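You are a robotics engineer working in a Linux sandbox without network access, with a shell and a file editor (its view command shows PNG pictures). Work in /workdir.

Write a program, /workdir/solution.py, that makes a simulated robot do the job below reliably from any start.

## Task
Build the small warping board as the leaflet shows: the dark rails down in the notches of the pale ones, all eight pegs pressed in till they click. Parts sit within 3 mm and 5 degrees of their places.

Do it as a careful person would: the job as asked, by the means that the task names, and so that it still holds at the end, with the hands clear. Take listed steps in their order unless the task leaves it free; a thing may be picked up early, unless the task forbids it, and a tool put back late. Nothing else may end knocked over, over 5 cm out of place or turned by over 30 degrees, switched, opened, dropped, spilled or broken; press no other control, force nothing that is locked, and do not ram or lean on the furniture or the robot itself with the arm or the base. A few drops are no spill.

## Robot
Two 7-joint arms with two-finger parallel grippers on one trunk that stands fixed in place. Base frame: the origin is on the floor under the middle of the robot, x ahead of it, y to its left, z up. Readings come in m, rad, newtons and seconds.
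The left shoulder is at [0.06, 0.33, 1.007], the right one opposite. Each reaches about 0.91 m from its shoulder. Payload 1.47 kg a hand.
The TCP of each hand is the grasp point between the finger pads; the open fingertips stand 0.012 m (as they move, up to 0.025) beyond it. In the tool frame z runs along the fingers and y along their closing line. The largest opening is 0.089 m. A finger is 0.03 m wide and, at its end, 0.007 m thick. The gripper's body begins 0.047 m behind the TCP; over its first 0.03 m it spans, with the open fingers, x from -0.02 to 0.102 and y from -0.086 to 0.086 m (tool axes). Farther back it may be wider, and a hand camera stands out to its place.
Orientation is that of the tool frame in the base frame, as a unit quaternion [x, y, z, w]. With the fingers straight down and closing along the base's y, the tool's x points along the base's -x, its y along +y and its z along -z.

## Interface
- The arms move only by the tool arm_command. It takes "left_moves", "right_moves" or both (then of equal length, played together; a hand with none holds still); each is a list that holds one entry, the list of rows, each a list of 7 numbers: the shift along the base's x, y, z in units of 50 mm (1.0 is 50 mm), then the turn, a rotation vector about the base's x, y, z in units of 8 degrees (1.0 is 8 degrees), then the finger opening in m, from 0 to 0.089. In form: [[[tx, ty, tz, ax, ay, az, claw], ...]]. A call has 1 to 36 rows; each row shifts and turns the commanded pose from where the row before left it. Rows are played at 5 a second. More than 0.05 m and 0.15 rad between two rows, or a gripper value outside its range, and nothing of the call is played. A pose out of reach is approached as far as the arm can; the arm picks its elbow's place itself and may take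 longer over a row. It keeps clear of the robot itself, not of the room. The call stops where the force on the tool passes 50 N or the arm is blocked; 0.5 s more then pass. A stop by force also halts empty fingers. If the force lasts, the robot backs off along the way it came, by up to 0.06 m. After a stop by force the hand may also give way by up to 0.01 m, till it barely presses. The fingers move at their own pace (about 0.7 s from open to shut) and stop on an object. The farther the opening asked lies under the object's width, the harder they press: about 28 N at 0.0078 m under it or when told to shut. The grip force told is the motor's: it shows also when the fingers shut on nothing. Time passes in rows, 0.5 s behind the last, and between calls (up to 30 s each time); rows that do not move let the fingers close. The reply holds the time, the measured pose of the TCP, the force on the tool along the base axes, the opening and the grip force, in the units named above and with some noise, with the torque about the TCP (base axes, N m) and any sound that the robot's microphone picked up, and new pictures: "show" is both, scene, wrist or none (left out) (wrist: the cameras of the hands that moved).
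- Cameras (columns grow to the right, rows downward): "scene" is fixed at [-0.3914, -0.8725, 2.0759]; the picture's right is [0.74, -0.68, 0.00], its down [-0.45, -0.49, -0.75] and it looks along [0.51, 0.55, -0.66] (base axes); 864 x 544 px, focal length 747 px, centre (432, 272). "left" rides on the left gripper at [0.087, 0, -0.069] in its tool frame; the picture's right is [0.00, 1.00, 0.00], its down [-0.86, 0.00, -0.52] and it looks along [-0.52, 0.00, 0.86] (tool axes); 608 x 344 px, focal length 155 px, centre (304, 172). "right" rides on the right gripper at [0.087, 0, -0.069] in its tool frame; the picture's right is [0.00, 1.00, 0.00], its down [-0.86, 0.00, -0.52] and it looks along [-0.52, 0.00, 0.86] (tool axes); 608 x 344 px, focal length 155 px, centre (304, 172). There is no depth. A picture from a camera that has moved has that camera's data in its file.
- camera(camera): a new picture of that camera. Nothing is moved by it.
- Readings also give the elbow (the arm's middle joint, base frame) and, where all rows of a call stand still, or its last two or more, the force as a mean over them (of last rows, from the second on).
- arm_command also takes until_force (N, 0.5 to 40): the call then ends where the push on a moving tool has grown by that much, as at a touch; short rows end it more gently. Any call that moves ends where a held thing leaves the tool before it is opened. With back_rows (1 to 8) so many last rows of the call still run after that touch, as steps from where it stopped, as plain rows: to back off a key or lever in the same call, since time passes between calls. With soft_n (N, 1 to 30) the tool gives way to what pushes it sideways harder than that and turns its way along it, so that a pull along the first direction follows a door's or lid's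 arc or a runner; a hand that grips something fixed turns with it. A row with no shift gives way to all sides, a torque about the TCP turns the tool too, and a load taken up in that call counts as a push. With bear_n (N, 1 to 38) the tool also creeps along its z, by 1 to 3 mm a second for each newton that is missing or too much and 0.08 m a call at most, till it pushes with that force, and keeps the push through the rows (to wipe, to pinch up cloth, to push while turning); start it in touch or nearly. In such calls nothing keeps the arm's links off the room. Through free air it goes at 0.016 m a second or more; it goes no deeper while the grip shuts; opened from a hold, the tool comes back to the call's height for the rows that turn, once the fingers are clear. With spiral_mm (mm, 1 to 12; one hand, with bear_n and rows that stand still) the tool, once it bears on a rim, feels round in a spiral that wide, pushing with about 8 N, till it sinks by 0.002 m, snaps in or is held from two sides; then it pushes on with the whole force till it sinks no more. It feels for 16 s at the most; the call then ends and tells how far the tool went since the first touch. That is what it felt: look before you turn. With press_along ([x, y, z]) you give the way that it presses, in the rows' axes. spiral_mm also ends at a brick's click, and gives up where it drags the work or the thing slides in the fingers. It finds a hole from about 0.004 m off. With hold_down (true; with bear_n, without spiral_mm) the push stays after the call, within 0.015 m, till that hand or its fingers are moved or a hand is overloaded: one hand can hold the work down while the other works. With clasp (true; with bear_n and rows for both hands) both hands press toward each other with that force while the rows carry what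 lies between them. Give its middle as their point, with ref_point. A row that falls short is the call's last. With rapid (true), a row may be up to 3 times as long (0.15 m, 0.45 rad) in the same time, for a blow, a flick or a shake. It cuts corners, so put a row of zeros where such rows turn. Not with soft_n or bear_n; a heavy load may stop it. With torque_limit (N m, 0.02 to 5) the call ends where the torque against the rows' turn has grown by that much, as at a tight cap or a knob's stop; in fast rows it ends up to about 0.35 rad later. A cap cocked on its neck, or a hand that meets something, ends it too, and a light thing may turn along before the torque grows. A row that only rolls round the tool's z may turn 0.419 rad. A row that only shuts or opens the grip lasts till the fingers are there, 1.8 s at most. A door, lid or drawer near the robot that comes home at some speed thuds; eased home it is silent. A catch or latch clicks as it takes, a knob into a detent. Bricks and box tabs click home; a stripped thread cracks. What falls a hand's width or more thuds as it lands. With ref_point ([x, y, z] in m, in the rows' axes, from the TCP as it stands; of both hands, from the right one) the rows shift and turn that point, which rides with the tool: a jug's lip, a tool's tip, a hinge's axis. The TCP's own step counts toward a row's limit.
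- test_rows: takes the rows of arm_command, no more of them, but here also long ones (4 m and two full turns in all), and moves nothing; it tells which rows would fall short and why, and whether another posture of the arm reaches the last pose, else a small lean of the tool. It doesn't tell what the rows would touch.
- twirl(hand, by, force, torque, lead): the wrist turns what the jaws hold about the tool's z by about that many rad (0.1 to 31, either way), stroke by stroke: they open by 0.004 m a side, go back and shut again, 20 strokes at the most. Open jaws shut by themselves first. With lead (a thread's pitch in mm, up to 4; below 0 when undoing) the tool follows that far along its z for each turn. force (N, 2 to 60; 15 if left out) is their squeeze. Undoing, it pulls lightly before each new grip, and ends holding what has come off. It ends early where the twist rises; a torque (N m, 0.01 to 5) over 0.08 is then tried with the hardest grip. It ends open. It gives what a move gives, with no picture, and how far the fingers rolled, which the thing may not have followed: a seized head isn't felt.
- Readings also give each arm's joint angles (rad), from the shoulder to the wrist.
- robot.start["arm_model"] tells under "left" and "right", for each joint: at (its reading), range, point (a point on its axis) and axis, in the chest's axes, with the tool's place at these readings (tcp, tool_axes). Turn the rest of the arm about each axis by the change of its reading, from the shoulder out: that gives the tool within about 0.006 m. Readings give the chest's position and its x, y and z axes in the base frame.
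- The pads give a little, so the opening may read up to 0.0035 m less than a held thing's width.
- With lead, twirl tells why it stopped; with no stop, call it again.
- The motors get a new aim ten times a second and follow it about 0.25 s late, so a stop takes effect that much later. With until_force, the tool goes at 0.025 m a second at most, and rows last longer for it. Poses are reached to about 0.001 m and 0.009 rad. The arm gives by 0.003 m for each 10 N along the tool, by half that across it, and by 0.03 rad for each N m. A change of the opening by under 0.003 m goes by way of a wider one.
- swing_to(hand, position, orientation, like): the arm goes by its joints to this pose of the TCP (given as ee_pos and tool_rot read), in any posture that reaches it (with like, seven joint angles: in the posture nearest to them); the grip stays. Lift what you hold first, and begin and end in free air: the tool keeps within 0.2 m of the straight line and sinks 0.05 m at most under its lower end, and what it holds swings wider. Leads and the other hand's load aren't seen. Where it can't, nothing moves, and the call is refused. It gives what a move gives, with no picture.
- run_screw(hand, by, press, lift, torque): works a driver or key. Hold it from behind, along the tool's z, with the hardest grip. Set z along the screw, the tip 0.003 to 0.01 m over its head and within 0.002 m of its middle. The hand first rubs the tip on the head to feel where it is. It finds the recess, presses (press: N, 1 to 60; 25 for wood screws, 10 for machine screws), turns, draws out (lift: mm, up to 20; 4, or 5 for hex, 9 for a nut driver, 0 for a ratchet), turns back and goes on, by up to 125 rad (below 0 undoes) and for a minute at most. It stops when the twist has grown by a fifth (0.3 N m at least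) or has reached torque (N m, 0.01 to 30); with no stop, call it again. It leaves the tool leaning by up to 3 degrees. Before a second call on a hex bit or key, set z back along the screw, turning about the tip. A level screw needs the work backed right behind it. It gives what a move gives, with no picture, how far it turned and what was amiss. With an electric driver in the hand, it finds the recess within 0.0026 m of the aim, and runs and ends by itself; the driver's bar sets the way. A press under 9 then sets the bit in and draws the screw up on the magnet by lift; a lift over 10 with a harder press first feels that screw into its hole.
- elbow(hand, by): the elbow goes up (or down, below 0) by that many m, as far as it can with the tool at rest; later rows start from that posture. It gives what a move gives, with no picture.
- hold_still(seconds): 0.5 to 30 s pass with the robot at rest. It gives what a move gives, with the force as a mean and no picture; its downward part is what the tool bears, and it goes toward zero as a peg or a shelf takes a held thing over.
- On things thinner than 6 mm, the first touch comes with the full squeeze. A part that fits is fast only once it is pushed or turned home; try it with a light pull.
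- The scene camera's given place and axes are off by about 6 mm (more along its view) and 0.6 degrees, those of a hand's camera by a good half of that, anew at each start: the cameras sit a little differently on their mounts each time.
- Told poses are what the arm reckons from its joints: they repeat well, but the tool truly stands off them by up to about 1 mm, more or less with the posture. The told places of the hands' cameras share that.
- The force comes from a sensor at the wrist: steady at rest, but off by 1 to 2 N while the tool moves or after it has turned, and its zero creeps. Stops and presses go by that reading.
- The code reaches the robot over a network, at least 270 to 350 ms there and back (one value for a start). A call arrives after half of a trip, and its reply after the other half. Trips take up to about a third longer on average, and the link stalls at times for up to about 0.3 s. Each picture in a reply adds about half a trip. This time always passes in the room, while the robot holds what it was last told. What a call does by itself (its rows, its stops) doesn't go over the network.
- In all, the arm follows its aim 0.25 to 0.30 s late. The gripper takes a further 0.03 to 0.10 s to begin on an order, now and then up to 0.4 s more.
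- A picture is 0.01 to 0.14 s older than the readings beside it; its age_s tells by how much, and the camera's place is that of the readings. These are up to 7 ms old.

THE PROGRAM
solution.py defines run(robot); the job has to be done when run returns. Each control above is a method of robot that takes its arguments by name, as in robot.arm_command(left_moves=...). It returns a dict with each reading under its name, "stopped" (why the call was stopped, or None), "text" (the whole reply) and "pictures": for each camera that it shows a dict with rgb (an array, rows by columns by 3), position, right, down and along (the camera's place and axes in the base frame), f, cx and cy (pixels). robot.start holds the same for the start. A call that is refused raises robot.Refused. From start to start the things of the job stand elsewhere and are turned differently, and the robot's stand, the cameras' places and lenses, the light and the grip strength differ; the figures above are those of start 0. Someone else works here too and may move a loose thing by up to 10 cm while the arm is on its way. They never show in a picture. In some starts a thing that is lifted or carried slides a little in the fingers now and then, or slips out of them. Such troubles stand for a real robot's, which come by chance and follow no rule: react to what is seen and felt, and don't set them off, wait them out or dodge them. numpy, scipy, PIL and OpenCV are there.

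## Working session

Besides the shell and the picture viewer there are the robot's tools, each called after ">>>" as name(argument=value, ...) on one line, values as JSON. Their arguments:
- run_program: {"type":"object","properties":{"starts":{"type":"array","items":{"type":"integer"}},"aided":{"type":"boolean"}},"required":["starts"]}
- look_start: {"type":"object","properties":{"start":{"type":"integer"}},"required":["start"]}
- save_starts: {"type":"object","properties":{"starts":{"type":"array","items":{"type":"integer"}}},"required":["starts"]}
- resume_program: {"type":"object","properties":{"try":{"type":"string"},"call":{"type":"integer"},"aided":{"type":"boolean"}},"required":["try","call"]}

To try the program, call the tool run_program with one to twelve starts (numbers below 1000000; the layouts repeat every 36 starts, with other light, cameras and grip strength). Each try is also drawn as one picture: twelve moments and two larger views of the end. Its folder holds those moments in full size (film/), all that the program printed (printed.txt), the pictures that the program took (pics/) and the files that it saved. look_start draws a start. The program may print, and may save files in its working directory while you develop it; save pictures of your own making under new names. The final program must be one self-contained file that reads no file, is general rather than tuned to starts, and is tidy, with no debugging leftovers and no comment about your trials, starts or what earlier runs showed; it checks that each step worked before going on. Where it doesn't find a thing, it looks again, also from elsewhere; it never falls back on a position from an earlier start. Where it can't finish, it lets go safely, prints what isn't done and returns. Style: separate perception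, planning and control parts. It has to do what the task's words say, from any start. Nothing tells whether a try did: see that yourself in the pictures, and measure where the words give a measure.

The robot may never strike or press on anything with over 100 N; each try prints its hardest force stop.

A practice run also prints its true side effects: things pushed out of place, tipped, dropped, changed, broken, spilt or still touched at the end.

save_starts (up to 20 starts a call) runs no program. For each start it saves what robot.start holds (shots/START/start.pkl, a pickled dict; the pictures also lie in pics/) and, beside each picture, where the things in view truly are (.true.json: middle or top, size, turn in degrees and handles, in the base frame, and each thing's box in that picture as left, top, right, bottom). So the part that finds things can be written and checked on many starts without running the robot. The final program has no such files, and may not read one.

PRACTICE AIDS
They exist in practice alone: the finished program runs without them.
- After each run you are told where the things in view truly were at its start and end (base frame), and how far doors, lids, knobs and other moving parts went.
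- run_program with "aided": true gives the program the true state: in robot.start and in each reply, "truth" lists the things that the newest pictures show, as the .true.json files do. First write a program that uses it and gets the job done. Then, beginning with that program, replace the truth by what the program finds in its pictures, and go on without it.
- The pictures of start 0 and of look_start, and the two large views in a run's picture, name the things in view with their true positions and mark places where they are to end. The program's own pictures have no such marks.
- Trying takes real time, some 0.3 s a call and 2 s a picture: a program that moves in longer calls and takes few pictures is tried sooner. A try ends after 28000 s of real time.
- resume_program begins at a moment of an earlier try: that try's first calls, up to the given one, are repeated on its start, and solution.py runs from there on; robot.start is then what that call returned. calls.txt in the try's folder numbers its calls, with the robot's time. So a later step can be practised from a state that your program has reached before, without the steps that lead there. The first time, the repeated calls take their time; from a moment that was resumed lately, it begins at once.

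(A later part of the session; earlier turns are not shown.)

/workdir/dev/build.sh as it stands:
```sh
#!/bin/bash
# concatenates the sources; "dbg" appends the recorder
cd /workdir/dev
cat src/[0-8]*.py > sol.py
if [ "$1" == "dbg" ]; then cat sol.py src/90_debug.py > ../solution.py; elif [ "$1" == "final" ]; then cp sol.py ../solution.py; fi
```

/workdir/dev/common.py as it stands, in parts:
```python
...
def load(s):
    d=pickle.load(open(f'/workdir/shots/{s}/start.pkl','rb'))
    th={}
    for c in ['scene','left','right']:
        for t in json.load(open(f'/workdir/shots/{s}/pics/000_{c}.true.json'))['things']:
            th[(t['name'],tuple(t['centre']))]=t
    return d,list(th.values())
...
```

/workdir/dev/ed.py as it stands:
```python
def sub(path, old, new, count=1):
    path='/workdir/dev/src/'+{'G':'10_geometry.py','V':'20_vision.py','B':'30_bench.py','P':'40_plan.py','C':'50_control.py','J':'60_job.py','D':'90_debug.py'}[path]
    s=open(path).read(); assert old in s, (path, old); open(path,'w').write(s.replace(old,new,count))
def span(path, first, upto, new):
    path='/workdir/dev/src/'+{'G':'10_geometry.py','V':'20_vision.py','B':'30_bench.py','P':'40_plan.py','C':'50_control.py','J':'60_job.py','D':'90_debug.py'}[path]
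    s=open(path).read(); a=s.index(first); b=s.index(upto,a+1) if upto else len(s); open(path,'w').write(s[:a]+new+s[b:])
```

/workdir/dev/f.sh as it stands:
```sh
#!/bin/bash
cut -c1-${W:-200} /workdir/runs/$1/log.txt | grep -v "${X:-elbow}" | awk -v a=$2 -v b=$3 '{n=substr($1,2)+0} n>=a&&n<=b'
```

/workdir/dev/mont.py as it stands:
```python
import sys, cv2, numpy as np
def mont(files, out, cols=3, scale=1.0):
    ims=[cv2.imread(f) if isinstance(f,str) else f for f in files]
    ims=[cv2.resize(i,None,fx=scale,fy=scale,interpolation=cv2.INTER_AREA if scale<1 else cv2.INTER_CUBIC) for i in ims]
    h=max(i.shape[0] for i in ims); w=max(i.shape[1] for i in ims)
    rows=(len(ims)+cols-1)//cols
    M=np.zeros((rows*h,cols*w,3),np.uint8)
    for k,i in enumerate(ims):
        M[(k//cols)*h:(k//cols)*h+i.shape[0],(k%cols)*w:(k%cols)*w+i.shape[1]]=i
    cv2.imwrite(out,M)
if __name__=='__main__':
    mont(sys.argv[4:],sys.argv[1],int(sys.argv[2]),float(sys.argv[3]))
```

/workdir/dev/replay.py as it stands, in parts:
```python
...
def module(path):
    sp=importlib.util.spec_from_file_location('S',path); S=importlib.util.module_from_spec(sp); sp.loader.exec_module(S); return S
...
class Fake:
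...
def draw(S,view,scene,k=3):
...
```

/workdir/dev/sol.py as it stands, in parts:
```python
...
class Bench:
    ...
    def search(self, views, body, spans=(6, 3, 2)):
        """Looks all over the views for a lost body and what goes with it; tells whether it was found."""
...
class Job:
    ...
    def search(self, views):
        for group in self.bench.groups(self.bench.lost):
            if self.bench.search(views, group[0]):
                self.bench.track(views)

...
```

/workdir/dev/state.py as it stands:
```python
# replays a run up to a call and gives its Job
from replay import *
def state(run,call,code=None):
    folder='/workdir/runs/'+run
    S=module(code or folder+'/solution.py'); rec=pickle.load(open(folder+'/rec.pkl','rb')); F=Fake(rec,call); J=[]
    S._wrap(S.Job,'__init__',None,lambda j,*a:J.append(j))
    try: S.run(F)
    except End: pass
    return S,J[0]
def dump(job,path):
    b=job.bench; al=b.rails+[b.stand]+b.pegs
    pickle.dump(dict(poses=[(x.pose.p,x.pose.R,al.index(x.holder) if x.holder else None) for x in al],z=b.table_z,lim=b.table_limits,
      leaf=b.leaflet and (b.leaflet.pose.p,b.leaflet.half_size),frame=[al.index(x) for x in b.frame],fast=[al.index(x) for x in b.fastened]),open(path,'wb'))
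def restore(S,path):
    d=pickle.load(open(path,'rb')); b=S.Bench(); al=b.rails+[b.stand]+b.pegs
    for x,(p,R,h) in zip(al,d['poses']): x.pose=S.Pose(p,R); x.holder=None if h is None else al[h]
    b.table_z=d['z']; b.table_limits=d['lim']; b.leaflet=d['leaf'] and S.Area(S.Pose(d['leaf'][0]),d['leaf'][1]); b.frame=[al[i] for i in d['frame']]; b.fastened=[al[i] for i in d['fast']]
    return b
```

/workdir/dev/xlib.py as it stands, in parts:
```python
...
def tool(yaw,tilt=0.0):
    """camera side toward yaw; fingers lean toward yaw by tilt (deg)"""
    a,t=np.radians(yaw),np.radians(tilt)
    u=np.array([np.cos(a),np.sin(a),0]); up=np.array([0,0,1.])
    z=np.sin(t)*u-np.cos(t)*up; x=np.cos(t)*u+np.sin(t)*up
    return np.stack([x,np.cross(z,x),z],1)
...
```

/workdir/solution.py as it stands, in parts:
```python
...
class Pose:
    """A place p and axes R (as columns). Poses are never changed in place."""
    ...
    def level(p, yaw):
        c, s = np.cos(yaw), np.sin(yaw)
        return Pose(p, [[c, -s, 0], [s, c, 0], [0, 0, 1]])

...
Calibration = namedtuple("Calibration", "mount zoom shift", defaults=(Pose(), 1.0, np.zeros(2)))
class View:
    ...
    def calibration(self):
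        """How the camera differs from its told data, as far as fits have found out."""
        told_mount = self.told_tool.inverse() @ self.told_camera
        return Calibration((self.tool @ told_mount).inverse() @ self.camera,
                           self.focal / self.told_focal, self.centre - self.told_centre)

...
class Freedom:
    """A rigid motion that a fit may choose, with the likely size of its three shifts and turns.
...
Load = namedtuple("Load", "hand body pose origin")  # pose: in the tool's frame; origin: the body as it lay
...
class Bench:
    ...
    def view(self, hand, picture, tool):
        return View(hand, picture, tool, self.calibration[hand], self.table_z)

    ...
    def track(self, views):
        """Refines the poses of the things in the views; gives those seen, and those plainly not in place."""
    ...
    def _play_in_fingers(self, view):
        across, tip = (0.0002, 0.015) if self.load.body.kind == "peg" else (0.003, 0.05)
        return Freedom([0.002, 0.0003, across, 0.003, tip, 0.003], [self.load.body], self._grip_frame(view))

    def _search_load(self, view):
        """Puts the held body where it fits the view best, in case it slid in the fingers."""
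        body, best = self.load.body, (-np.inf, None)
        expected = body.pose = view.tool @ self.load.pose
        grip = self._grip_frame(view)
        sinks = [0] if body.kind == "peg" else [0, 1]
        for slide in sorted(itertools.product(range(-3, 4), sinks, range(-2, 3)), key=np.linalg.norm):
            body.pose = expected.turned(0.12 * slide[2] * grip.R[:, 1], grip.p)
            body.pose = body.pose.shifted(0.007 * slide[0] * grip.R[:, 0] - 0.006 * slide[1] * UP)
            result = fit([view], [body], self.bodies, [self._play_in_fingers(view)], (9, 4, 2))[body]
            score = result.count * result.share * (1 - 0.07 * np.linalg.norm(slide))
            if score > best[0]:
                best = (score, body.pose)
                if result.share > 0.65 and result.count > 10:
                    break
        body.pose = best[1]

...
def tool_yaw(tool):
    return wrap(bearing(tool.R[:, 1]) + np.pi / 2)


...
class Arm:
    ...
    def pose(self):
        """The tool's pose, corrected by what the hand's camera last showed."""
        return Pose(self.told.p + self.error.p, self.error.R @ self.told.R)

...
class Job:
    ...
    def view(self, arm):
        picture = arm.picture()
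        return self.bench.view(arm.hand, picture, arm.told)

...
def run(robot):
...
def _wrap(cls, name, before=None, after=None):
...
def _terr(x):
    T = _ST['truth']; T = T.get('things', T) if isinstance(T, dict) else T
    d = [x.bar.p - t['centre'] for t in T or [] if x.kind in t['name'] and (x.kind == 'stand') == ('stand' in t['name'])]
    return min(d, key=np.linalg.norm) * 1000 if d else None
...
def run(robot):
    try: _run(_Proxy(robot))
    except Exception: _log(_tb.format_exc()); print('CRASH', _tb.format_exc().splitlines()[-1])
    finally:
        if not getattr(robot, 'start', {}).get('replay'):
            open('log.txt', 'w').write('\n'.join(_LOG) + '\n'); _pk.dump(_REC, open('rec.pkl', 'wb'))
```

```bash
cd /workdir/dev; W=220 ./f.sh 019_start22 205 280
```

```text
[205 488.7] next_step 0.1s Insert(peg[724.  344.6 746.4]ax[ 0.  0. 10.] left [-1.1  1.1 80.8]y-43l15 Hole(pale[735.5  38.6 749.4]y-89.8 0.0380 0))
[206 493.3]   track 0.2s pa91/74 pa22/9 da86/60 st91/137 pe71/32 pe65/45 pe94/37 pe100/57 gone 
[208 498.2]   feel False off [-0.  -0.3  0.3] F [-0.2  0.   0.1]
[211 506.8]   track 0.3s pa94/191 pa63/86 da62/90 da100/77 st93/72 pe74/58 pe85/55 pe66/53 pe*84/33 gone 
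[211 506.8]   load moved peg [-1.3 -0.1 -1. ] deg [0.4 0.6 0. ] in tool [-20.6   0.9  79.6] err [-0.2  0.  -2.4] seen True
[213 511.1]   feel True off [ 0.4  0.1 11.8] F [-0.2 -0.1  0.1]
[214 520.7] heard snap
[214 520.7] EXTRA {'the left tool went since the first touch': [-0.0011, 0.0006, -0.006]}
[214 520.7]   press (4,) {} went [ -1.    0.  -17.3] z 822.1 F [-0.6  0.3  6.8]
[215 522.2]   push off [ 0.2  0.1 -0.5] z 824.1 F [ 0.1 -0.  -2.4]
[217 525.7] next_step 0.1s Insert(peg[673.2 403.9 746.4]ax[ 0.  0. 10.] left [-0.4  1.5 80.8]y-73l15 Hole(pale[591.4  37.9 749.4]y90.0 0.0380 0))
[218 530.5]   track 0.4s pa98/106 pa99/114 da100/27 da90/105 st80/156 pe62/8 pe68/44 pe76/25 pe60/20 pe27/29 pe96/66 gone 
[220 535.5]   feel False off [-0.1  0.2 -0.5] F [0.1 0.1 0.4]
[223 543.3]   track 0.7s pa86/147 pa97/93 da99/102 da96/76 st100/165 pe84/51 pe54/55 pe74/58 pe81/55 pe44/56 pe100/30 pe*66/24 gone 
[223 543.3]   load moved peg [ 2.4 -9.  30.5] deg [-9.  -2.6  0. ] in tool [-2.5  0.5 51.2] err [ 1.9 -1.3 29.4] seen True
[226 549.6]   feel True off [ 0.3 -0.9 19.8] F [0.  0.2 0. ]
[227 567.4] EXTRA {'the left tool went since the first touch': [0.0035, -0.0006, -0.004]}
[227 567.4]   press (4,) {} went [ 4.8 -0.9 -7. ] z 809.4 F [-0.9  0.2  7.6]
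[230 573.6]   track 0.5s pa84/131 pa93/115 da81/71 da94/67 st100/82 pe89/39 pe57/57 pe23/38 pe18/54 pe100/8 pe*62/32 gone 
[230 573.6]   load moved peg [  3.9 -12.2  -3.8] deg [-14.1  -4.2   0. ] in tool [ 9.9  0.2 56.3] err [ 8.8 -6.7 -1.3] seen True
[232 579.1]   feel True off [0.  0.2 7.9] F [-0.1 -0.1  1. ]
[233 596.7] EXTRA {'the left tool went since the first touch': [-0.0088, 0.0029, -0.0049]}
[233 596.7]   press (7,) {} went [-8.9  2.8 -5.1] z 805.4 F [-0.6  0.1  7.9]
[234 598.6]   push off [ 0.8 -0.4  5.8] z 796.4 F [-5.2 -2.4 18.7]
[235 600.4]   push off [ 1.  -0.7  5.5] z 791.1 F [-5.  -2.2 18.5]
[236 602.2]   push off [ 1.1 -1.   6.9] z 787.5 F [-4.9 -1.9 20.1]
[237 604.3]   push off [ 0.5  6.  -5.8] z 793.8 F [-0.1  0.1 -0.4]
[238 605.7] heard thud, thud
[239 607.4] TAKE STOCK
[245 618.1]   track 0.5s pa92/267 pa95/254 da92/199 da82/209 st97/391 pe91/111 pe81/108 pe87/111 pe72/112 pe92/108 pe90/105 pe93/72 gone 
[249 628.8]   track 0.7s pa98/487 pa77/458 da94/267 da84/286 st86/510 pe88/76 pe90/172 pe69/160 pe80/145 pe84/126 pe77/145 pe93/101 gone 
[249 628.8] search 3.8s False peg[584.1  83.9 736.6]ax[ 0.2 -0.3 10. ] in None err [ -1.1 -74.3  -5.9]
[252 642.1]   track 0.7s pa92/401 pa82/206 da96/188 da95/268 st91/454 pe92/167 pe85/56 pe95/68 pe60/25 pe78/156 gone 
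[252 642.1] search 3.6s False peg[584.1  83.9 736.6]ax[ 0.2 -0.3 10. ] in None err [ -1.1 -74.3  -5.9]
[255 653.6]   track 0.8s pa87/460 pa91/355 da92/260 da71/197 st95/450 pe70/161 pe88/126 pe74/144 pe47/19 pe88/159 pe79/133 pe90/167 gone 
[255 653.6] search 3.6s False peg[584.1  83.9 736.6]ax[ 0.2 -0.3 10. ] in None err [ -1.1 -74.3  -5.9]
[259 670.8]   track 1.0s pa88/450 pa86/380 da86/235 da96/311 st96/312 pe86/158 pe76/65 pe77/164 pe86/167 pe72/149 pe48/104 pe100/26 gone 
[259 670.8] search 4.3s False peg[584.1  83.9 736.6]ax[ 0.2 -0.3 10. ] in None err [ -1.1 -74.3  -5.9]
[262 683.0]   track 0.9s pa92/371 pa84/313 da90/272 da99/246 st80/31 pe88/152 pe76/82 pe95/43 pe91/35 pe52/142 pe77/113 gone 
[262 683.0] search 3.4s False peg[584.1  83.9 736.6]ax[ 0.2 -0.3 10. ] in None err [ -1.1 -74.3  -5.9]
[262 683.0] next_step 0.1s Insert(peg[733.2 394.2 746.4]ax[ 0.  0. 10.] left [-0.4  1.5 80.8]y-75l15 Hole(pale[587.6  42.8 749.4]y90.4 0.0380 0))
[264 694.6]   track 0.3s pa75/94 pa97/76 da100/44 da88/85 st94/135 pe87/55 pe85/14 pe60/60 gone 
[266 699.5]   feel False off [ 0.8 -0.1 -0.2] F [0.2 0.  0.1]
[269 707.3]   track 0.7s pa84/148 pa88/102 da97/102 da90/85 st100/155 pe78/50 pe68/55 pe45/59 pe79/58 pe67/56 pe*57/42 gone 
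[269 707.3]   load moved peg [ -3.2   8.4 -21.2] deg [5.  1.6 0. ] in tool [-34.4   1.   96.4] err [ -4.7   2.1 -22.4] seen True
[271 712.8]   feel False off [-0.2 -0.4 -1. ] F [ 0.1  0.  -0.1]
[272 714.7]   push off [ 1.4 -0.5  4.4] z 840.2 F [-1.7  0.6  6.4]
[273 716.5]   push off [ 3.2 -1.5  9.1] z 839.9 F [-1.5  0.8 11.2]
[274 718.2]   push off [ 5.1 -2.3 13.6] z 839.4 F [-1.1  0.6 16.8]
[275 720.3]   push off [ 0.   0.2 -0.1] z 844.7 F [ 0.1  0.  -0.1]
[277 723.7] heard thud
[277 723.7] TAKE STOCK
```

```bash
cd /workdir/dev; export OMP_NUM_THREADS=1; OPT="dict(crop=(200,40,410,230),k=4,cols=2)" python3 replay.py 019_start22 211 223 230 269 | tail -1
```

```text
[269 707.3]   load moved peg [ -3.2   8.4 -21.2] deg [5.  1.6 0. ] in tool [-34.4   1.   96.4] err [ -4.7   2.1 -22.4] seen True
```

View /workdir/dev/a.png

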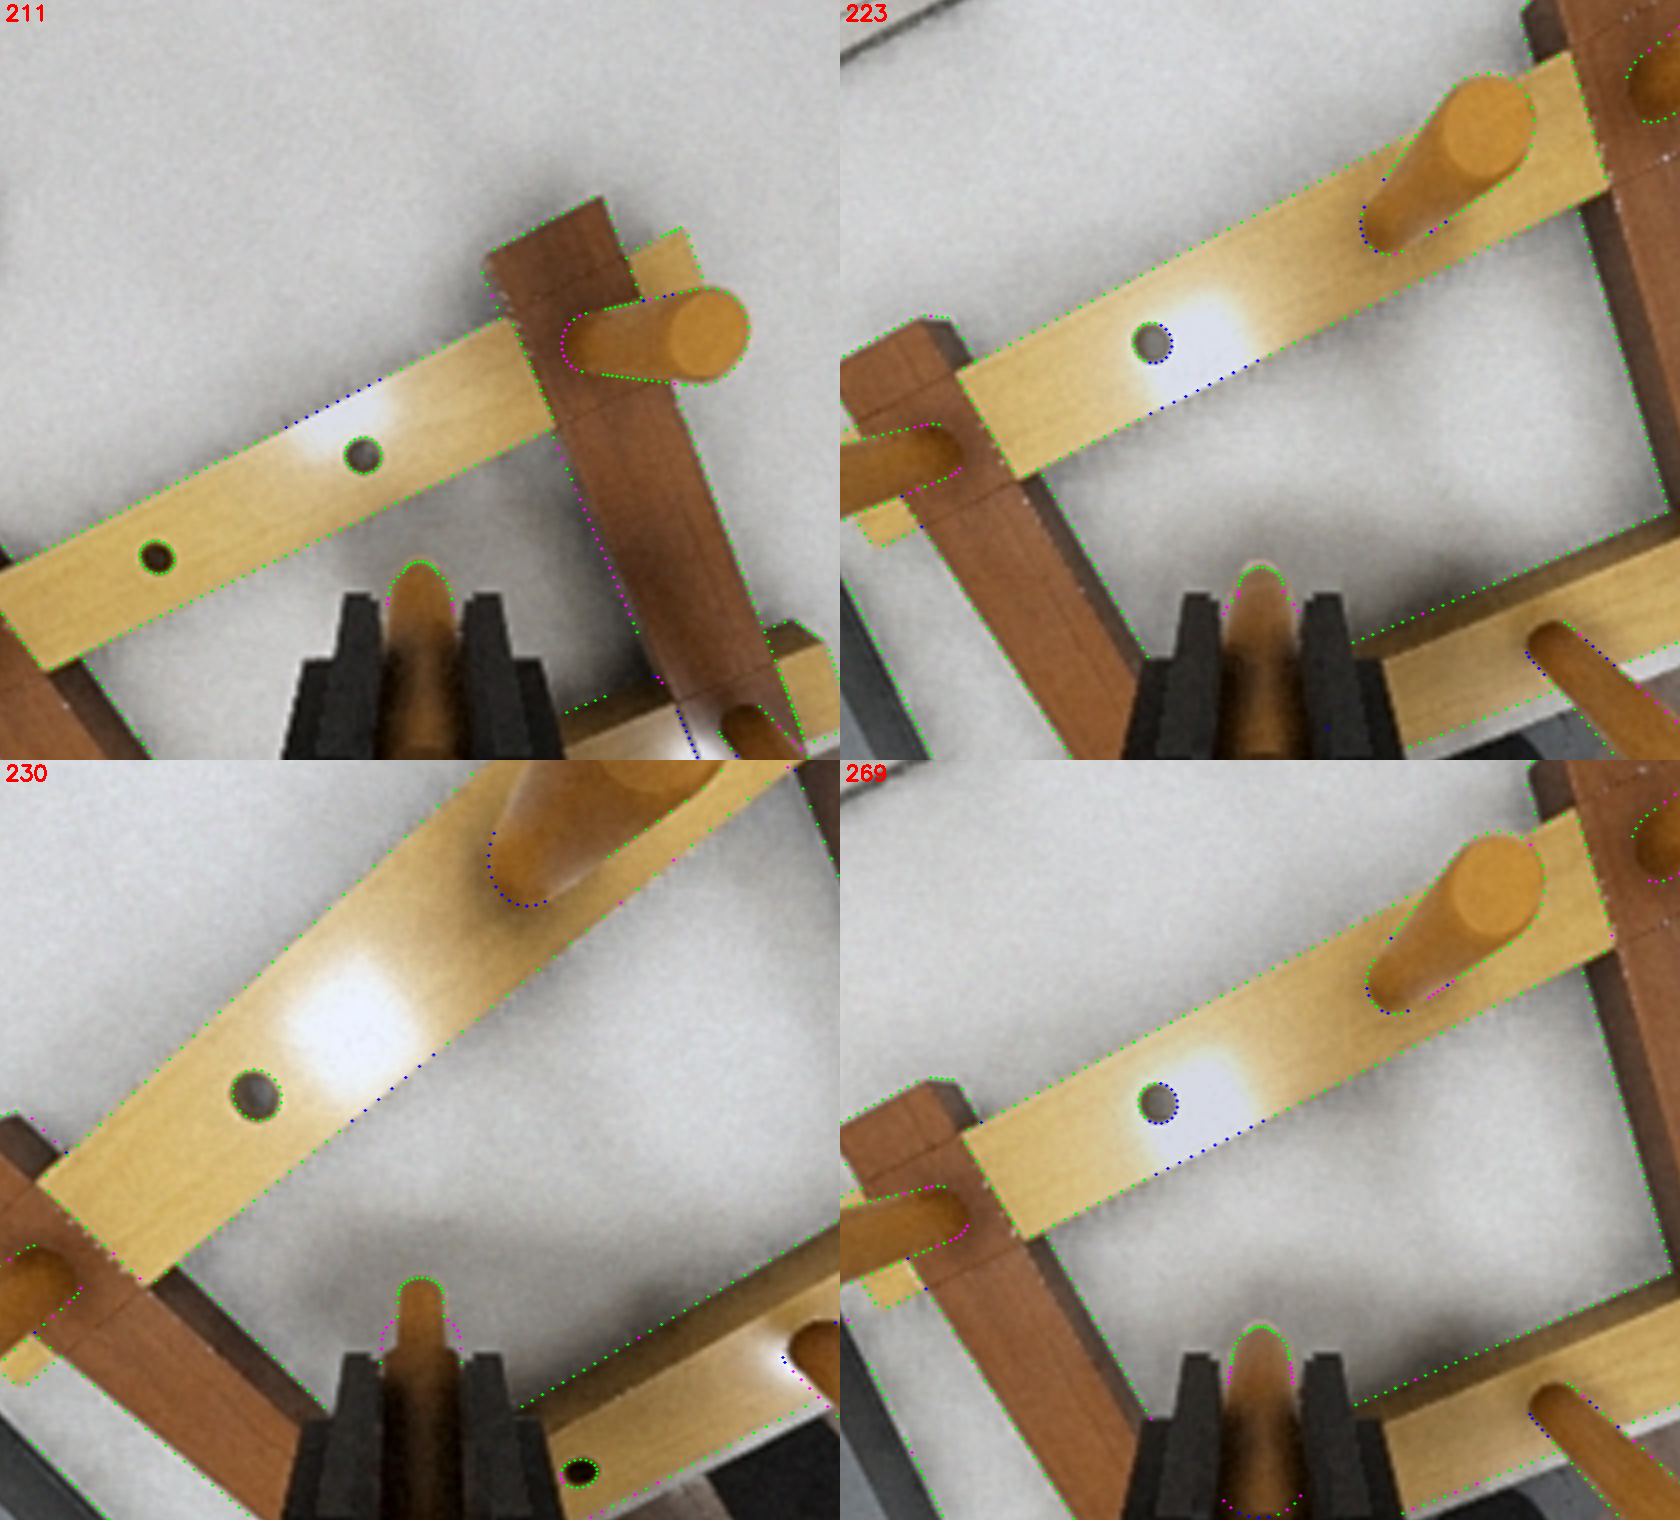

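```bash
cd /workdir/dev; python3 - <<'EOF'
import glob,re,numpy as np
n=0;E=[]
for f in sorted(glob.glob('../runs/01[349]_*/log.txt')):
    for l in open(f):
        if 'load moved peg' in l:
            a=[np.array(x.split(),float) for x in re.findall(r'\[([^\]]*)\]',l)]; n+=1
            if len(a)<5: continue
            if np.linalg.norm(a[1])>4.5 or np.linalg.norm(a[4])>4.5 or 'False' in l: print(f.split('/')[2],l.strip().replace('load moved peg',''))
            else: E.append(np.r_[a[1],a[4]])
print(n,np.mean(E,0).round(2),np.std(E,0).round(2))
EOF
grep -c "press" ../runs/019_*/log.txt | tr '\n' ' '
```

```text
013_start6 [226 630.9]    [-0.1 -0.9 -3.5] deg [-0.6 -0.2 -0. ] in tool [-45.5   0.1  69.2] err [ 0.1 -0.1 -5. ] seen True
013_start7 [114 291.2]    [ 0.9 -0.3  5.3] deg [-0.4 -0.4 -0. ] in tool [-17.8  -0.4  74.2] err [0.3 0.7 5.3] seen True
014_start4 [240 708.8]    [-0.1 -0.5  5.3] deg [-0.3 -0.1 -0. ] in tool [-29.4  -0.   68.9] err [-0.6 -0.1  5.5] seen True
014_start8 [224 628.1]    [-4.6 -2.4 -6.9] deg [-1.8  3.  -0. ] in tool [-26.6  -0.1  84.2] err [-1.5  1.3 -7.4] seen True
019_start12 [255 586.3]    [ -7.9  -4.8 -17.3] deg [-3.4  5.3 -0. ] in tool [-33.1  -0.3  92.5] err [ -3.3   1.8 -18.7] seen True
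019_start12 [277 639.3]    [0.3 0.4 6.4] deg [ 0.2 -0.3  0. ] in tool [-17.2   0.1  72.2] err [ 0.6 -0.1  5.9] seen True
019_start12 [319 760.1]    [-1.5 -3.  -5.6] deg [-2.3  1.1  0. ] in tool [-26.3  -0.2  82.8] err [-1.8  0.9 -8.1] seen True
019_start18 [209 484.2]    [ -0.6   5.4 -11.4] deg [ 3.3  0.7 -0. ] in tool [-28.3  -0.6  88.3] err [ -1.4   1.  -11.2] seen True
019_start22 [223 543.3]    [ 2.4 -9.  30.5] deg [-9.  -2.6  0. ] in tool [-2.5  0.5 51.2] err [ 1.9 -1.3 29.4] seen True
019_start22 [230 573.6]    [  3.9 -12.2  -3.8] deg [-14.1  -4.2   0. ] in tool [ 9.9  0.2 56.3] err [ 8.8 -6.7 -1.3] seen True
019_start22 [269 707.3]    [ -3.2   8.4 -21.2] deg [5.  1.6 0. ] in tool [-34.4   1.   96.4] err [ -4.7   2.1 -22.4] seen True
019_start24 [269 670.9]    [ 6.  -0.9  1.8] deg [ 0.1 -6.3 -0. ] in tool [36.8  1.  58.5] err [0.2 2.6 1.7] seen True
019_start24 [335 857.4]    [ -2.9   6.5 -15.6] deg [ 4.1  1.9 -0. ] in tool [-30.3  -0.3  91.9] err [ -1.9   1.4 -13.9] seen True
223 [-0.36 -0.31 -0.37 -0.13  0.42 -0.97] [1.12 1.18 0.9  0.62 0.6  1.02]
../runs/019_start12/log.txt:8 ../runs/019_start13/log.txt:9 ../runs/019_start14/log.txt:6 ../runs/019_start15/log.txt:7 ../runs/019_start16/log.txt:8 ../runs/019_start17/log.txt:8 ../runs/019_start18/log.txt:7 ../runs/019_start19/log.txt:8 ../runs/019_start20/log.txt:8 ../runs/019_start22/log.txt:8 ../runs/019_start23/log.txt:6 ../runs/019_start24/log.txt:7 
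```

```bash
cd /workdir/dev; W=200 X='elbow\|EXTRA' ./f.sh 019_start12 238 275;  W=200 X='elbow\|EXTRA\|track\|search.*False\|level_off' ./f.sh 019_start12 276 380
```

```text
[238 546.6]   track 0.3s pa71/164 pa58/185 da91/83 da95/149 st83/77 pe87/8 pe72/11 pe61/13 pe90/22 gone 
[240 551.4]   feel False off [0.4 0.4 0. ] F [-0.3 -0.1 -0.1]
[243 557.6]   track 0.3s pa77/117 pa73/194 da95/101 da85/95 st98/83 pe100/11 pe65/46 pe86/36 pe83/55 pe*87/33 gone 
[243 557.6]   load moved peg [-1.1  0.8 -1.3] deg [ 0.1  0.5 -0. ] in tool [-20.4  -0.7  79.6] err [-0.4  0.6 -1.7] seen True
[245 561.8]   feel True off [-0.3  0.   9.9] F [ 0.3 -0.1  0.3]
[246 566.7] heard snap
[246 566.7]   press (4,) {} went [  1.7  -0.6 -15.2] z 822.3 F [-0.8  0.2  5.8]
[247 568.1]   push off [-0.2  0.  -1.1] z 823.5 F [-0.1 -0.1 -1.4]
[249 571.2] next_step 0.2s Insert(peg[624.4 320.3 746.5]ax[ 0.  0. 10.] left [-1.3 -0.9 80.8]y34l15 Hole(dark[664.5 156.  749.5]y-1.2 -0.0720 0))
[250 574.9]   track 0.3s pa98/160 pa69/59 da96/25 da98/112 st95/115 pe40/5 pe98/56 pe100/58 pe88/63 pe70/30 pe44/25 gone 
[252 579.7]   feel False off [ 0.7 -0.2  0.1] F [ 0.1  0.1 -0.2]
[255 586.3]   track 0.3s pa89/138 pa93/177 da98/104 da90/90 st98/103 pe90/10 pe*65/38 pe86/15 pe62/53 pe84/42 pe87/58 pe58/63 gone 
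[255 586.3]   load moved peg [ -7.9  -4.8 -17.3] deg [-3.4  5.3 -0. ] in tool [-33.1  -0.3  92.5] err [ -3.3   1.8 -18.7] seen True
[257 591.3]   feel False off [ 0.8  0.3 -0.4] F [-0.1  0.1  0.1]
[258 593.2]   push off [ 2.2 -1.   7.4] z 839.0 F [-2.6  1.  10.6]
[259 594.8]   push off [ 4.5 -1.5 12.2] z 838.8 F [-2.2  0.6 15.9]
[260 596.5]   push off [ 5.8 -2.  16.8] z 838.4 F [-1.8  0.4 20.8]
[261 598.5]   push off [ 0.9 -0.1  0.1] z 840.7 F [ 0.   0.2 -0.2]
[263 601.6] heard thud
[263 601.6] TAKE STOCK
[267 608.6]   track 1.0s pa89/304 pa98/292 da98/212 da97/222 st84/293 pe85/54 pe94/76 pe95/87 pe91/110 pe98/111 pe96/111 pe91/112 gone 
[271 619.1]   track 0.8s pa77/549 pa99/533 da91/290 da88/409 st98/430 pe97/168 pe97/168 pe95/169 pe89/167 pe92/171 pe94/87 pe86/146 gone 
[271 619.1] search 3.7s True peg[ 720.9 -121.8  743.6]ax[ 0.2 10.   0. ] in None err [-10.3  -0.3 -45.2]
[271 619.1]   track 0.8s pa77/549 pa98/504 da91/290 da87/404 st97/430 pe96/168 pe97/168 pe95/169 pe90/168 pe92/171 pe94/87 pe85/145 gone 
[271 619.1] next_step 0.4s Insert(peg[702.3 308.6 746.5]ax[ 0.  0. 10.] left [-1.3 -0.8 80.8]y33l15 Hole(dark[666.1 155.5 749.5]y-1.4 -0.0720 0))
[272 628.2]   track 0.3s pa95/160 pa97/156 da100/26 da99/127 st88/110 pe83/18 pe100/29 pe11/59 gone 
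[274 633.0]   feel False off [ 0.1  0.2 -0.2] F [-0.1  0.1  0.1]
[277 639.3]   load moved peg [0.3 0.4 6.4] deg [ 0.2 -0.3  0. ] in tool [-17.2   0.1  72.2] err [ 0.6 -0.1  5.9] seen True
[279 643.7]   feel True off [-0.4 -0.3 11.6] F [-0.6  0.2 -1.2]
[280 651.1] heard snap
[280 651.1]   press (4,) {} went [-0.4  2.  -9.3] z 822.0 F [-0.7 -0.4  6.9]
[281 652.8]   push off [ 1.1 -0.2  5.1] z 821.8 F [-3.2  1.1  5.8]
[283 656.3] next_step 0.3s Insert(peg[598.6 361.9 746.5]ax[ 0.  0. 10.] left [-0.7 -1.4 80.8]y62l15 Hole(pale[590.7  43.2 749.5]y-91.5 0.0380 0))
[286 664.8]   feel False off [-0.3  0.2  0.2] F [-0.2 -0.4  0.1]
[289 672.6]   load moved peg [-0.8 -1.6 -0.3] deg [-1.2  0.6 -0. ] in tool [-21.2   0.5  78.7] err [-0.6  0.3 -0.8] seen True
[291 676.9]   feel True off [ 0.1 -0.2 11.6] F [-0.4 -0.2  0. ]
[292 681.4] heard snap
[292 681.4]   press (4,) {} went [ -0.1  -0.4 -15.8] z 822.7 F [-0.9  1.   5.7]
[293 682.9]   push off [ 0.   0.  -1.1] z 822.8 F [ 0.3 -0.1 -1.5]
[295 686.0] next_step 0.3s Insert(peg[675.6 350.9 746.5]ax[ 0.  0. 10.] left [-1.4 -0.6 80.8]y25l15 Hole(pale[734.8  40.2 749.5]y-91.5 0.0380 0))
[298 694.9]   feel False off [-0.  -0.1 -0.2] F [-0.2 -0.2  0.1]
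[301 702.7]   load moved peg [-1.3 -0.6 -0.7] deg [-0.4  1.   0. ] in tool [-21.2   0.4  78.8] err [-1.   0.5 -0.7] seen True
[303 706.7]   feel True off [ 0.  -0.7 11. ] F [ 0.1 -0.1 -0.1]
[304 711.6] heard snap
[304 711.6]   press (4,) {} went [  1.1  -0.5 -15.8] z 822.3 F [-1.3  0.5  6.1]
[305 713.0]   push off [-0.1  0.  -1.7] z 822.4 F [ 0.1 -0.1 -1.3]
[307 716.1] next_step 0.5s Insert(peg[649.6 393.6 746.5]ax[ 0.  0. 10.] left [-0.7 -1.4 80.8]y65l15 Hole(pale[734.6  40.2 749.5]y-91.5 -0.0380 0))
[310 725.9]   feel False off [ 0.4 -0.2 -0.1] F [ 0.1 -0.2 -0.2]
[313 733.0]   load moved peg [-0.8 -1.6 -0.5] deg [-1.2  0.6 -0. ] in tool [-21.5  -0.1  78.4] err [-0.4  0.8 -1.2] seen True
[315 737.0]   feel True off [ 0.7 -1.2 13.4] F [-0.2  0.1  0.7]
[316 754.4]   press (4,) {} went [-0.2  0.1 -1.5] z 838.7 F [-0.6 -0.   7.7]
[319 760.1]   load moved peg [-1.5 -3.  -5.6] deg [-2.3  1.1  0. ] in tool [-26.3  -0.2  82.8] err [-1.8  0.9 -8.1] seen True
[321 764.7]   feel True off [-0.2 -0.1  6.1] F [ 0.2 -0.2  0.7]
[322 782.2]   press (7,) {} went [ 2.  -6.3 -1.3] z 837.2 F [-0.6 -0.1  7.6]
[323 784.2]   push off [ 2.8 -2.7 12.2] z 832.5 F [ 1.9  1.7 19.2]
[324 785.9]   push off [ 3.5 -3.5 16.1] z 831.4 F [ 1.   1.2 22.5]
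[325 787.5]   push off [ 1.5 -3.8 11.6] z 821.9 F [ 0.9  0.8 18.4]
[326 789.6]   push off [-4.  -2.6 -7.3] z 822.0 F [ 1.1 -0.1  2.1]
[328 792.5] TAKE STOCK
[337 812.2] search 3.9s True peg[754.4 121.1 766. ]ax[ 8.7 -4.6 -1.9] in None err [-1.2  0.8  0.1]
[342 833.7] search 2.7s True peg[914.6 194.9 758.5]ax[-0.6 -9.9  0.9] in None err [115.9  49.7   5.9]
[342 833.7] next_step 1.4s Carry(peg[754.8 118.8 768.1]ax[ 8.7 -4.3 -2.2] left [21.8  0.  33.5]y0.0 [ 644.1 -132.1  748. ]y0.0 False)
[347 852.2] SETBACK the left arm does not reach its goal
[347 852.2] TAKE STOCK
[351 861.8] next_step 2.6s Carry(peg[755.2 120.8 766.3]ax[ 8.7 -4.5 -2. ] left [21.8  0.  33.5]y0.0 [ 644.1 -132.1  748. ]y0.0 False)
[355 875.6] SETBACK the left arm does not reach its goal
[355 875.6] TAKE STOCK
[359 885.9] next_step 1.6s Carry(peg[755.3 121.5 766.7]ax[ 8.6 -4.6 -2. ] left [21.8  0.  33.5]y0.0 [ 644.1 -132.1  748. ]y0.0 False)
[364 900.6]   feel False off [-1.2  0.8  0.8] F [-0.1  0.   0. ]
[367 909.0] STOPPED stopped in row 15 (left hand): the arm was blocked (hand on something outside); the commanded pose is now the measured one
[367 909.0] SETBACK the left arm was stopped in row 15 (left hand): the arm was blocked (hand on something outside); the commanded pose is now the measured one
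[370 919.4]   feel True off [ 1.2 -0.5 15.8] F [ 0.3 -0.3  0.3]
[372 922.5] TAKE STOCK
[380 942.5] search 3.1s True peg[753.1 121.2 748.8]ax[ 8.8 -4.8 -0.1] in None err [-1.1  0.7  0.2]
[380 942.5] search 4.7s True pale[550.3 -69.9 749.5]y-117.8 in None err [-0.7 -0.9 -0.5]
[380 942.5] next_step 5.1s Carry(peg[752.8 121.3 748. ]ax[ 8.8 -4.8  0. ] left [21.8  0.  61.5]y0.0 [644.1  84.1 748. ]y0.0 False)
```

```bash
cd /workdir/dev; python3 - <<'EOF'
import glob,re,numpy as np,collections
n=0;E=[]
for f in sorted(glob.glob('../runs/01[3-9]_*/log.txt')):
    prev=''
    for l in open(f):
        if 'next_step' in l: first=True
        if 'load moved' in l and 'moved peg' not in l and first:
            first=False
            a=[np.array(x.split(),float) for x in re.findall(r'\[([^\]]*)\]',l)]; n+=1
            if len(a)<5: continue
            if np.linalg.norm(a[1])>3 or np.linalg.norm(a[4])>3.5 or 'False' in l or np.linalg.norm(a[2])>3: print(f.split('/')[2],l.strip().replace('load moved',''))
print(n)
C=collections.Counter(); F=[]
for f in sorted(glob.glob('../runs/01[349]_*/log.txt')):
    s=None
    for l in open(f):
        if 'next_step' in l or 'TAKE' in l:
            if s: C[s]+=1
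            s='' if 'Insert' in l else None
        elif s is not None:
            if 'load moved' in l: s+='L'
            if 'heard snap' in l: s+='!'
            if ' press ' in l: s+='s'
            if ' push ' in l: s+='p'
print(C)
EOF
```

```text
013_start25 [72 188.5]    dark [ 0.9 -1.4 -3.2] deg [ 0.   0.4 -0.1] in tool [-4.6 -1.1 22.6] err [ 0.4  0.4 -0.4] seen True
013_start25 [86 222.3]    dark [ 0.1  0.9 -5.9] deg [-0.  -1.8  0.2] in tool [-10.9  -0.9  24.5] err [ 0.3  0.5 -0.8] seen True
014_start2 [57 154.0]    dark [  1.3   0.7 -11.8] deg [-0.  -0.   0.4] in tool [-5.3 -0.2 30.2] err [-0.5  0.4  0.8] seen True
014_start4 [60 164.4]    dark [0. 0. 0.] deg [0. 0. 0.] in tool [75.   0.5 16.3] err [-0.8 -0.5  0.2] seen False
014_start6 [72 189.6]    dark [ 0.2  0.6 -3.6] deg [-0.  -0.1  0.1] in tool [ 0.5 -0.1 19.6] err [ 1.  -0.4 -0.4] seen True
015_start4 [56 153.1]    dark [0. 0. 0.] deg [0. 0. 0.] in tool [75.3  0.5 16.3] err [ 0.  -0.4 -0.2] seen False
016_start4 [57 156.1]    dark [0. 0. 0.] deg [0. 0. 0.] in tool [74.7  0.3 16. ] err [-1.5 -0.8 -0.2] seen False
018_start20 [377 782.3]    dark [  3.1  -0.1 -14.5] deg [-0.  -0.2  0.1] in tool [ 3.3 -0.5 31.2] err [-0.8  0.5  0.2] seen True
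253
Counter({'L!sp': 136, 'L!pp': 13, 'Lsp!pp': 12, 'Lspp!pp': 12, 'Lspppp': 11, 'Lp!pp': 8, 'p!pp': 7, 'Ls!pp': 4, 'Lpppp': 4, 'pp!pp': 3, 'LsL!sp': 3, '!pp': 3, 'LsLspppp': 3, 'Lsppp!p': 2, 'Lpp!pp': 2, 'Lp': 1, 'Ls': 1})
```

```bash
cd /workdir/dev; python3 - <<'EOF'
import glob,re,numpy as np,collections
for f in sorted(glob.glob('../runs/01[349]_*/log.txt')):
    s=None; pats=[]
    for l in open(f):
        if 'next_step' in l or 'TAKE' in l:
            if s: pats.append(s+'/'+lean)
            s='' if 'Insert' in l else None
            if s=='': lean=re.search(r'\]y-?\d+l(-?\d+) Hole',l).group(1)
        elif s is not None:
            if 'load moved' in l: s+='L'
            if 'heard snap' in l: s+='!'
            if ' press ' in l: s+='s'
            if ' push ' in l: s+='p'
    print(f.split('/')[2],' '.join(p for p in pats if not p.startswith('L!')))
EOF
W=170 X='elbow\|track\|EXTRA\|level_off' ./f.sh 019_start13 150 310 | grep -B9 -A12 "TAKE STOCK" | head -60
```

```text
013_start1 
013_start11 Lsp!pp/15
013_start25 Lspppp/15 pp!pp/15 Lspppp/15 pp!pp/16 Lspp!pp/15 Lspp!pp/15 Lsppp!p/15
013_start3 Lpp!pp/25 Lspp!pp/25 Lsp!pp/15
013_start6 Lsp!pp/15 Lsp!pp/15 LsL!sp/15 Lsp!pp/25
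013_start7 Ls!pp/15
014_start0 Lsp!pp/15
014_start10 Lp!pp/25 Lspp!pp/15
014_start2 Lspppp/15 !pp/16
014_start4 Lp!pp/15 Lp!pp/15 Lsp!pp/15
014_start5 
014_start6 Lsp!pp/35
014_start8 Lp!pp/15 Lspppp/15 p!pp/16 Lspp!pp/15
014_start9 Lsp!pp/15 Lspp!pp/15
019_start12 Lp!pp/25 Lspppp/15 !pp/16 Lpppp/15 LsLspppp/15 Lp/-45
019_start13 Lpp!pp/25 Lspppp/15 p!pp/16 Lsp!pp/15 LsLspppp/25 pp!pp/16 LsL!sp/15 Lspppp/15 !pp/15
019_start14 Lp!pp/25 Lsp!pp/15
019_start15 Lp!pp/25 Lspp!pp/15 LsL!sp/15 Ls!pp/15
019_start16 Lspppp/25 p!pp/15 Lspp!pp/15
019_start17 
019_start18 Lsppp!p/15 Lsp!pp/15 Lpppp/15 p!pp/11 Lspp!pp/15
019_start19 Lspppp/25 p!pp/16 Lspp!pp/15 Lspppp/15 p!pp/16 Lspppp/15 p!pp/16
019_start20 Ls!pp/15
019_start22 Lspp!pp/15 Lspp!pp/15 LsLspppp/15 Lpppp/15
019_start23 Lp!pp/25 Ls!pp/35
019_start24 Ls/-45 Lpppp/15
[152 348.2] next_step 0.1s Insert(peg[588.6 284.5 747. ]ax[ 0.  0. 10.] left [ 0.9 -1.3 80.8]y126l15 Hole(dark[646.7  73.1 750. ]y0.2 0.0720 0))
[157 361.2]   feel False off [0.2 0.1 0.7] F [ 0.  -0.2  0.1]
[160 368.5]   load moved peg [ 1.1 -0.6 -0.5] deg [-0.6 -0.5 -0. ] in tool [-21.1   0.6  79.5] err [-1.1 -0.5 -1.6] seen True
[162 372.7]   feel True off [ 0.4  0.4 11.4] F [ 0.  -0.1  0.3]
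[163 376.3]   press (4,) {} went [  1.1  -1.5 -13.5] z 826.2 F [-0.6  0.5  5.5]
[164 377.9]   push off [ 1.5 -0.9  9.6] z 825.9 F [-4.4  2.  11.4]
[165 379.6]   push off [ 2.4 -1.1 14. ] z 825.3 F [-4.6  1.7 15.2]
[166 381.3]   push off [ 3.  -1.2 10.8] z 817.1 F [-1.5  0.4 11.5]
[167 383.3]   push off [ 0.3 -0.2  0.1] z 825.4 F [ 0.1 -0.2 -1.8]
[169 386.4] TAKE STOCK
[177 404.6] search 3.8s True peg[717.9  73.2 742.8]ax[ 0.2 -0.1 10. ] in dark err [-0.3 -1.  -1.7]
[177 404.6] next_step 0.1s Insert(peg[718.1  73.3 742.8]ax[ 0.2 -0.1 10. ] left [-2.7  1.  80.8]y-21l16 Hole(dark[646.3  72.9 750. ]y0.3 0.0720 0))
[180 417.1]   feel False off [-0.1 -0.5 -0.3] F [ 0.  -0.2  0. ]
[182 419.9]   push off [ 1.9 -0.1  8.2] z 823.1 F [-1.9  1.6  8.3]
[183 421.6] heard snap
[183 421.6]   push off [ 2.5 -0.4 11.1] z 821.0 F [-2.8  1.7 11.7]
[184 423.6]   push off [ 0.1  0.  -0.4] z 823.5 F [-0.   0.5 -0.2]
[186 426.7] next_step 0.1s Insert(peg[648.2 291.7 747. ]ax[ 0.  0. 10.] left [-1.3 -0.8 80.8]y31l15 Hole(dark[645.9  72.9 750. ]y0.2 -0.0720 0))
[189 435.1]   feel False off [0.5 0.  0.2] F [-0.1  0.   0.3]
[192 442.3]   load moved peg [-2.  -1.5 -0.2] deg [-1.1  1.5  0. ] in tool [-22.1   0.6  78.4] err [ 0.3 -0.8 -0.1] seen True
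[194 446.8]   feel True off [ 0.3 -0.7 13.7] F [ 0.   0.  -0.1]
[195 451.8]   press (4,) {} went [  0.4  -0.8 -16.2] z 824.9 F [-0.7  0.5  7.3]
--
[208 481.1]   feel True off [ 1.2  0.3 12.1] F [-0.1 -0.1  1. ]
[209 498.6]   press (4,) {} went [-0.2 -0.9 -2. ] z 837.9 F [-0.4  0.2  7.6]
[212 504.3]   load moved peg [ 0.3 -0.4  2.5] deg [-0.3 -0.2 -0. ] in tool [-32.6   0.9  72.3] err [-0.9 -0.  -2.2] seen True
[214 508.4]   feel True off [ 0.4 -0.1 10.8] F [-0.1  0.1  0. ]
[215 513.4]   press (7,) {} went [  0.2   0.  -13.1] z 823.0 F [-0.6  0.6  7. ]
[216 515.0]   push off [ 1.1 -1.   9.2] z 822.4 F [-3.   2.3 10. ]
[217 516.7]   push off [ 1.9 -1.4 14.1] z 822.3 F [-3.4  2.3 13.6]
[218 518.3]   push off [ 2.5 -1.9 15.7] z 818.9 F [-2.4  1.5 14.8]
[219 520.4]   push off [ 0.  -0.2 -1.5] z 820.7 F [-0.  -0.1 -2.3]
[221 523.5] TAKE STOCK
[230 543.8] search 3.4s True peg[723.1 -73.1 743.8]ax[ 0.2 -0.1 10. ] in pale err [-0.2 -0.6 -2.7]
[230 543.8] next_step 0.2s Insert(peg[723.3 -73.1 743.8]ax[ 0.2 -0.1 10. ] right [-2.7  0.3 80.8]y21l16 Hole(pale[721.9 -35.2 750. ]y-87.7 0.0380 0))
[233 556.0]   feel False off [0.1 0.2 0.1] F [0.1 0.1 0.2]
[235 559.3]   push off [1.4 1.  9.2] z 824.1 F [-2.1 -0.7 10.1]
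[236 561.0]   push off [ 2.7  1.4 12.8] z 822.7 F [-2.7 -0.8 13.4]
[237 562.6] heard snap
[237 562.6]   push off [ 2.6  1.1 10.1] z 815.0 F [-2.2 -0.4 11.8]
[238 565.5]   push off [ 0.1  0.  -0.4] z 823.5 F [-0.1 -0.3  0. ]
[240 569.3] next_step 0.1s Insert(peg[642.  341.3 747. ]ax[ 0.  0. 10.] left [ 1.  -1.2 80.8]y132l15 Hole(pale[577.7 -41.  750. ]y92.3 -0.0380 0))
[244 581.2]   feel False off [-0.4  0.1  0.1] F [ 0.1 -0.3  0.1]
[247 589.6]   load moved peg [ 1.  -0.3 -1.9] deg [-0.4 -0.5  0. ] in tool [-21.    0.8  80.3] err [-0.9 -0.1 -1.1] seen True
[249 593.7]   feel True off [ 0.2 -0.5 12.3] F [0.  0.  0.7]
--
[272 682.3] next_step 0.1s Insert(peg[636.5 390.9 747. ]ax[ 0.  0. 10.] left [-0.  -1.6 80.8]y89l15 Hole(pale[579.5 -36.9 750. ]y91.5 0.0380 0))
[275 691.3]   feel False off [ 0.3 -0.2 -0.2] F [-0.1 -0.2 -0.1]
[278 699.3]   load moved peg [ 1.2 -1.5 -1.3] deg [-1.1 -0.1  0. ] in tool [-21.6   1.   79.1] err [-0.6 -0.  -1.3] seen True
[280 703.5]   feel True off [-0.  -0.7 11.4] F [-0.5  0.3  0. ]
[281 707.1]   press (4,) {} went [  1.6  -0.9 -12.8] z 826.6 F [-1.1  0.7  5.8]
[282 709.0]   push off [ 2.  -1.3 10. ] z 826.0 F [-3.5  2.  12.7]
[283 710.6]   push off [ 2.5 -1.7  9.9] z 820.9 F [-2.   1.  12.5]
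[284 712.3]   push off [ 3.2 -2.2 10.3] z 816.3 F [-2.   1.  12.8]
[285 714.3]   push off [-0.2 -0.2 -0.5] z 824.5 F [ 0.1  0.1 -3. ]
[287 717.4] TAKE STOCK
[295 735.3] search 3.4s True peg[577.3   3.  744.4]ax[-0.  0. 10.] in pale err [ 0.1 -0.8 -1.1]
[295 735.3] next_step 0.2s Insert(peg[577.3   3.1 744.4]ax[-0.  0. 10.] left [-1.   0.4 80.8]y-32l15 Hole(pale[578.2 -34.9 750. ]y91.4 0.0380 0))
[298 747.7]   feel False off [ 0.4  0.  -0.2] F [ 0.1 -0.2  0.2]
[300 750.8] heard snap
```

```bash
cd /workdir/dev; export OMP_NUM_THREADS=1; cat > y2.py <<'EOF'
# collects the looks at held pegs
from state import *
import glob,copy,contextlib,io
out=[]
for folder in sorted(glob.glob('/workdir/runs/019_*'))[int(sys.argv[1])::2]:
    S=module(folder+'/solution.py'); rec=pickle.load(open(folder+'/rec.pkl','rb')); F=Fake(rec); J=[]
    S._wrap(S.Job,'__init__',None,lambda j,*a:J.append(j))
    def before(b,views):
        if b.load and b.load.body.kind=='peg':
            tag=f'/tmp/pl/{os.path.basename(folder)}_{F.i}'; dump(J[0],tag+'.b'); v=views[0]; c=b.calibration[v.hand]
            pickle.dump(dict(hand=v.hand,pic=rec[F.i][2]['pictures'][v.hand],tool=(v.told_tool.p,v.told_tool.R),cal=(c.mount.p,c.mount.R,c.zoom,c.shift),
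               peg=b.pegs.index(b.load.body),inh=(b.load.pose.p,b.load.pose.R),truth=S._ST['truth'],lost=[b.pegs.index(x) for x in b.lost]),open(tag+'.v','wb'))
    S._wrap(S.Bench,'track',before)
    with contextlib.redirect_stdout(io.StringIO()):
        try: S.run(F)
        except End: pass
    print(folder,F.i,len(rec),flush=True)
EOF
mkdir -p /tmp/pl; (python3 y2.py 0 & python3 y2.py 1; wait); ls /tmp/pl | wc -l
```

```text
/workdir/runs/019_start13 307 308
/workdir/runs/019_start15 241 242
/workdir/runs/019_start17 222 223
/workdir/runs/019_start12 432 433
/workdir/runs/019_start14 232 233
/workdir/runs/019_start19 323 324
/workdir/runs/019_start16 261 262
/workdir/runs/019_start18 254 255
/workdir/runs/019_start20 242 243
/workdir/runs/019_start23 256 257
/workdir/runs/019_start22 357 358
/workdir/runs/019_start24 442 443
216
```

```bash
cd /workdir/dev; export OMP_NUM_THREADS=1; cat > e.py <<'EOF'
from ed import *
sub('B','''        across, tip = (0.0002, 0.015) if self.load.body.kind == "peg" else (0.003, 0.05)
        return Freedom([0.002, 0.0003, across,''','''        along, across, tip = (0.0004, 0.0002, 0.015) if self.load.body.kind == "peg" else (0.002, 0.003, 0.05)
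        return Freedom([along, 0.0003, across,''')
sub('B','''in case it slid in the fingers."""''','''in case it slid in the fingers.

        A peg is seen nearly end on: its tilt shows, but not how far it stands out.
        """''')
sub('B','''        sinks = [0] if body.kind == "peg" else [0, 1]
        for slide in sorted(itertools.product(range(-3, 4), sinks, range(-2, 3)), key=np.linalg.norm):''','''        shifts = ([0], [0]) if body.kind == "peg" else (range(-3, 4), range(3))
        for slide in sorted(itertools.product(*shifts, range(-2, 3)), key=np.linalg.norm):''')
EOF
python3 e.py; ./build.sh dbg
cat > y3.py <<'EOF'
from state import *
import glob
S=module('/workdir/solution.py'); E=[]; ims=[]
for f in sorted(glob.glob('/tmp/pl/*.v')):
    d=pickle.load(open(f,'rb')); b=restore(S,f[:-1]+'b'); peg=b.pegs[d['peg']]; b.lost=[b.pegs[i] for i in d['lost']]
    c=d['cal']; b.calibration[d['hand']]=S.Calibration(S.Pose(c[0],c[1]),c[2],c[3]); b.load=S.Load(d['hand'],peg,S.Pose(*d['inh']),None)
    S._ST['truth']=d['truth']; v=b.view(d['hand'],d['pic'],S.Pose(*d['tool'])); old=b.load.pose
    seen,_=b.track([v]); peg.pose=v.tool@b.load.pose; e=S._terr(peg); ag=S._ST['ag'][peg]
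    yaw=S.Pose.level((0,0,0),S.tool_yaw(v.tool)); e=e@yaw.R
    peg.pose=v.tool@old; e0=S._terr(peg)@yaw.R; peg.pose=v.tool@b.load.pose
    E.append(np.r_[e,e0])
    if np.linalg.norm(e[:2])>1.8 or peg not in seen or np.linalg.norm(b.load.pose.p-old.p)>.0035:
        print(f[8:],'err',e,'before',e0,'moved',(b.load.pose.p-old.p)*1e3,ag.count,ag.expected,peg in seen)
        ims.append(draw(S,v,b.bodies,4)[600:900,1066:1366])
print(np.median(E,0),np.std(E,0)); mont(ims[:15],'a.png',5)
EOF
python3 y3.py
```

```text
019_start13_253.v err [-1.7 -1.2 -2.3] before [-0.4 -1.3 -4.5] moved [-1.6 -0.2 -2.8] 34 35 True
019_start22_230.v err [10.  -0.2  4.1] before [10.  -0.2  4.1] moved [0. 0. 0.] 13 26 False
019_start24_258.v err [2.  0.2 0.9] before [2.1 0.6 1.1] moved [-0.1  0.3  0.8] 38 58 True
019_start24_269.v err [ 1.5 -1.5  0.6] before [ 1.2 -0.6  0.2] moved [ 0.3  0.9 -0.9] 40 65 True
019_start24_296.v err [ 2.2 -1.1  0.8] before [ 2.3 -0.2  0.5] moved [-0.4  1.2 -0.1] 49 61 True
019_start24_418.v err [1.9 0.9 0.8] before [2.  0.3 0.8] moved [-0.2 -0.7  0.3] 40 61 True
[-0.3  0.2 -0.9  0.2  0.3 -0.6] [1.2 0.6 1.  1.2 0.6 1.1]
```

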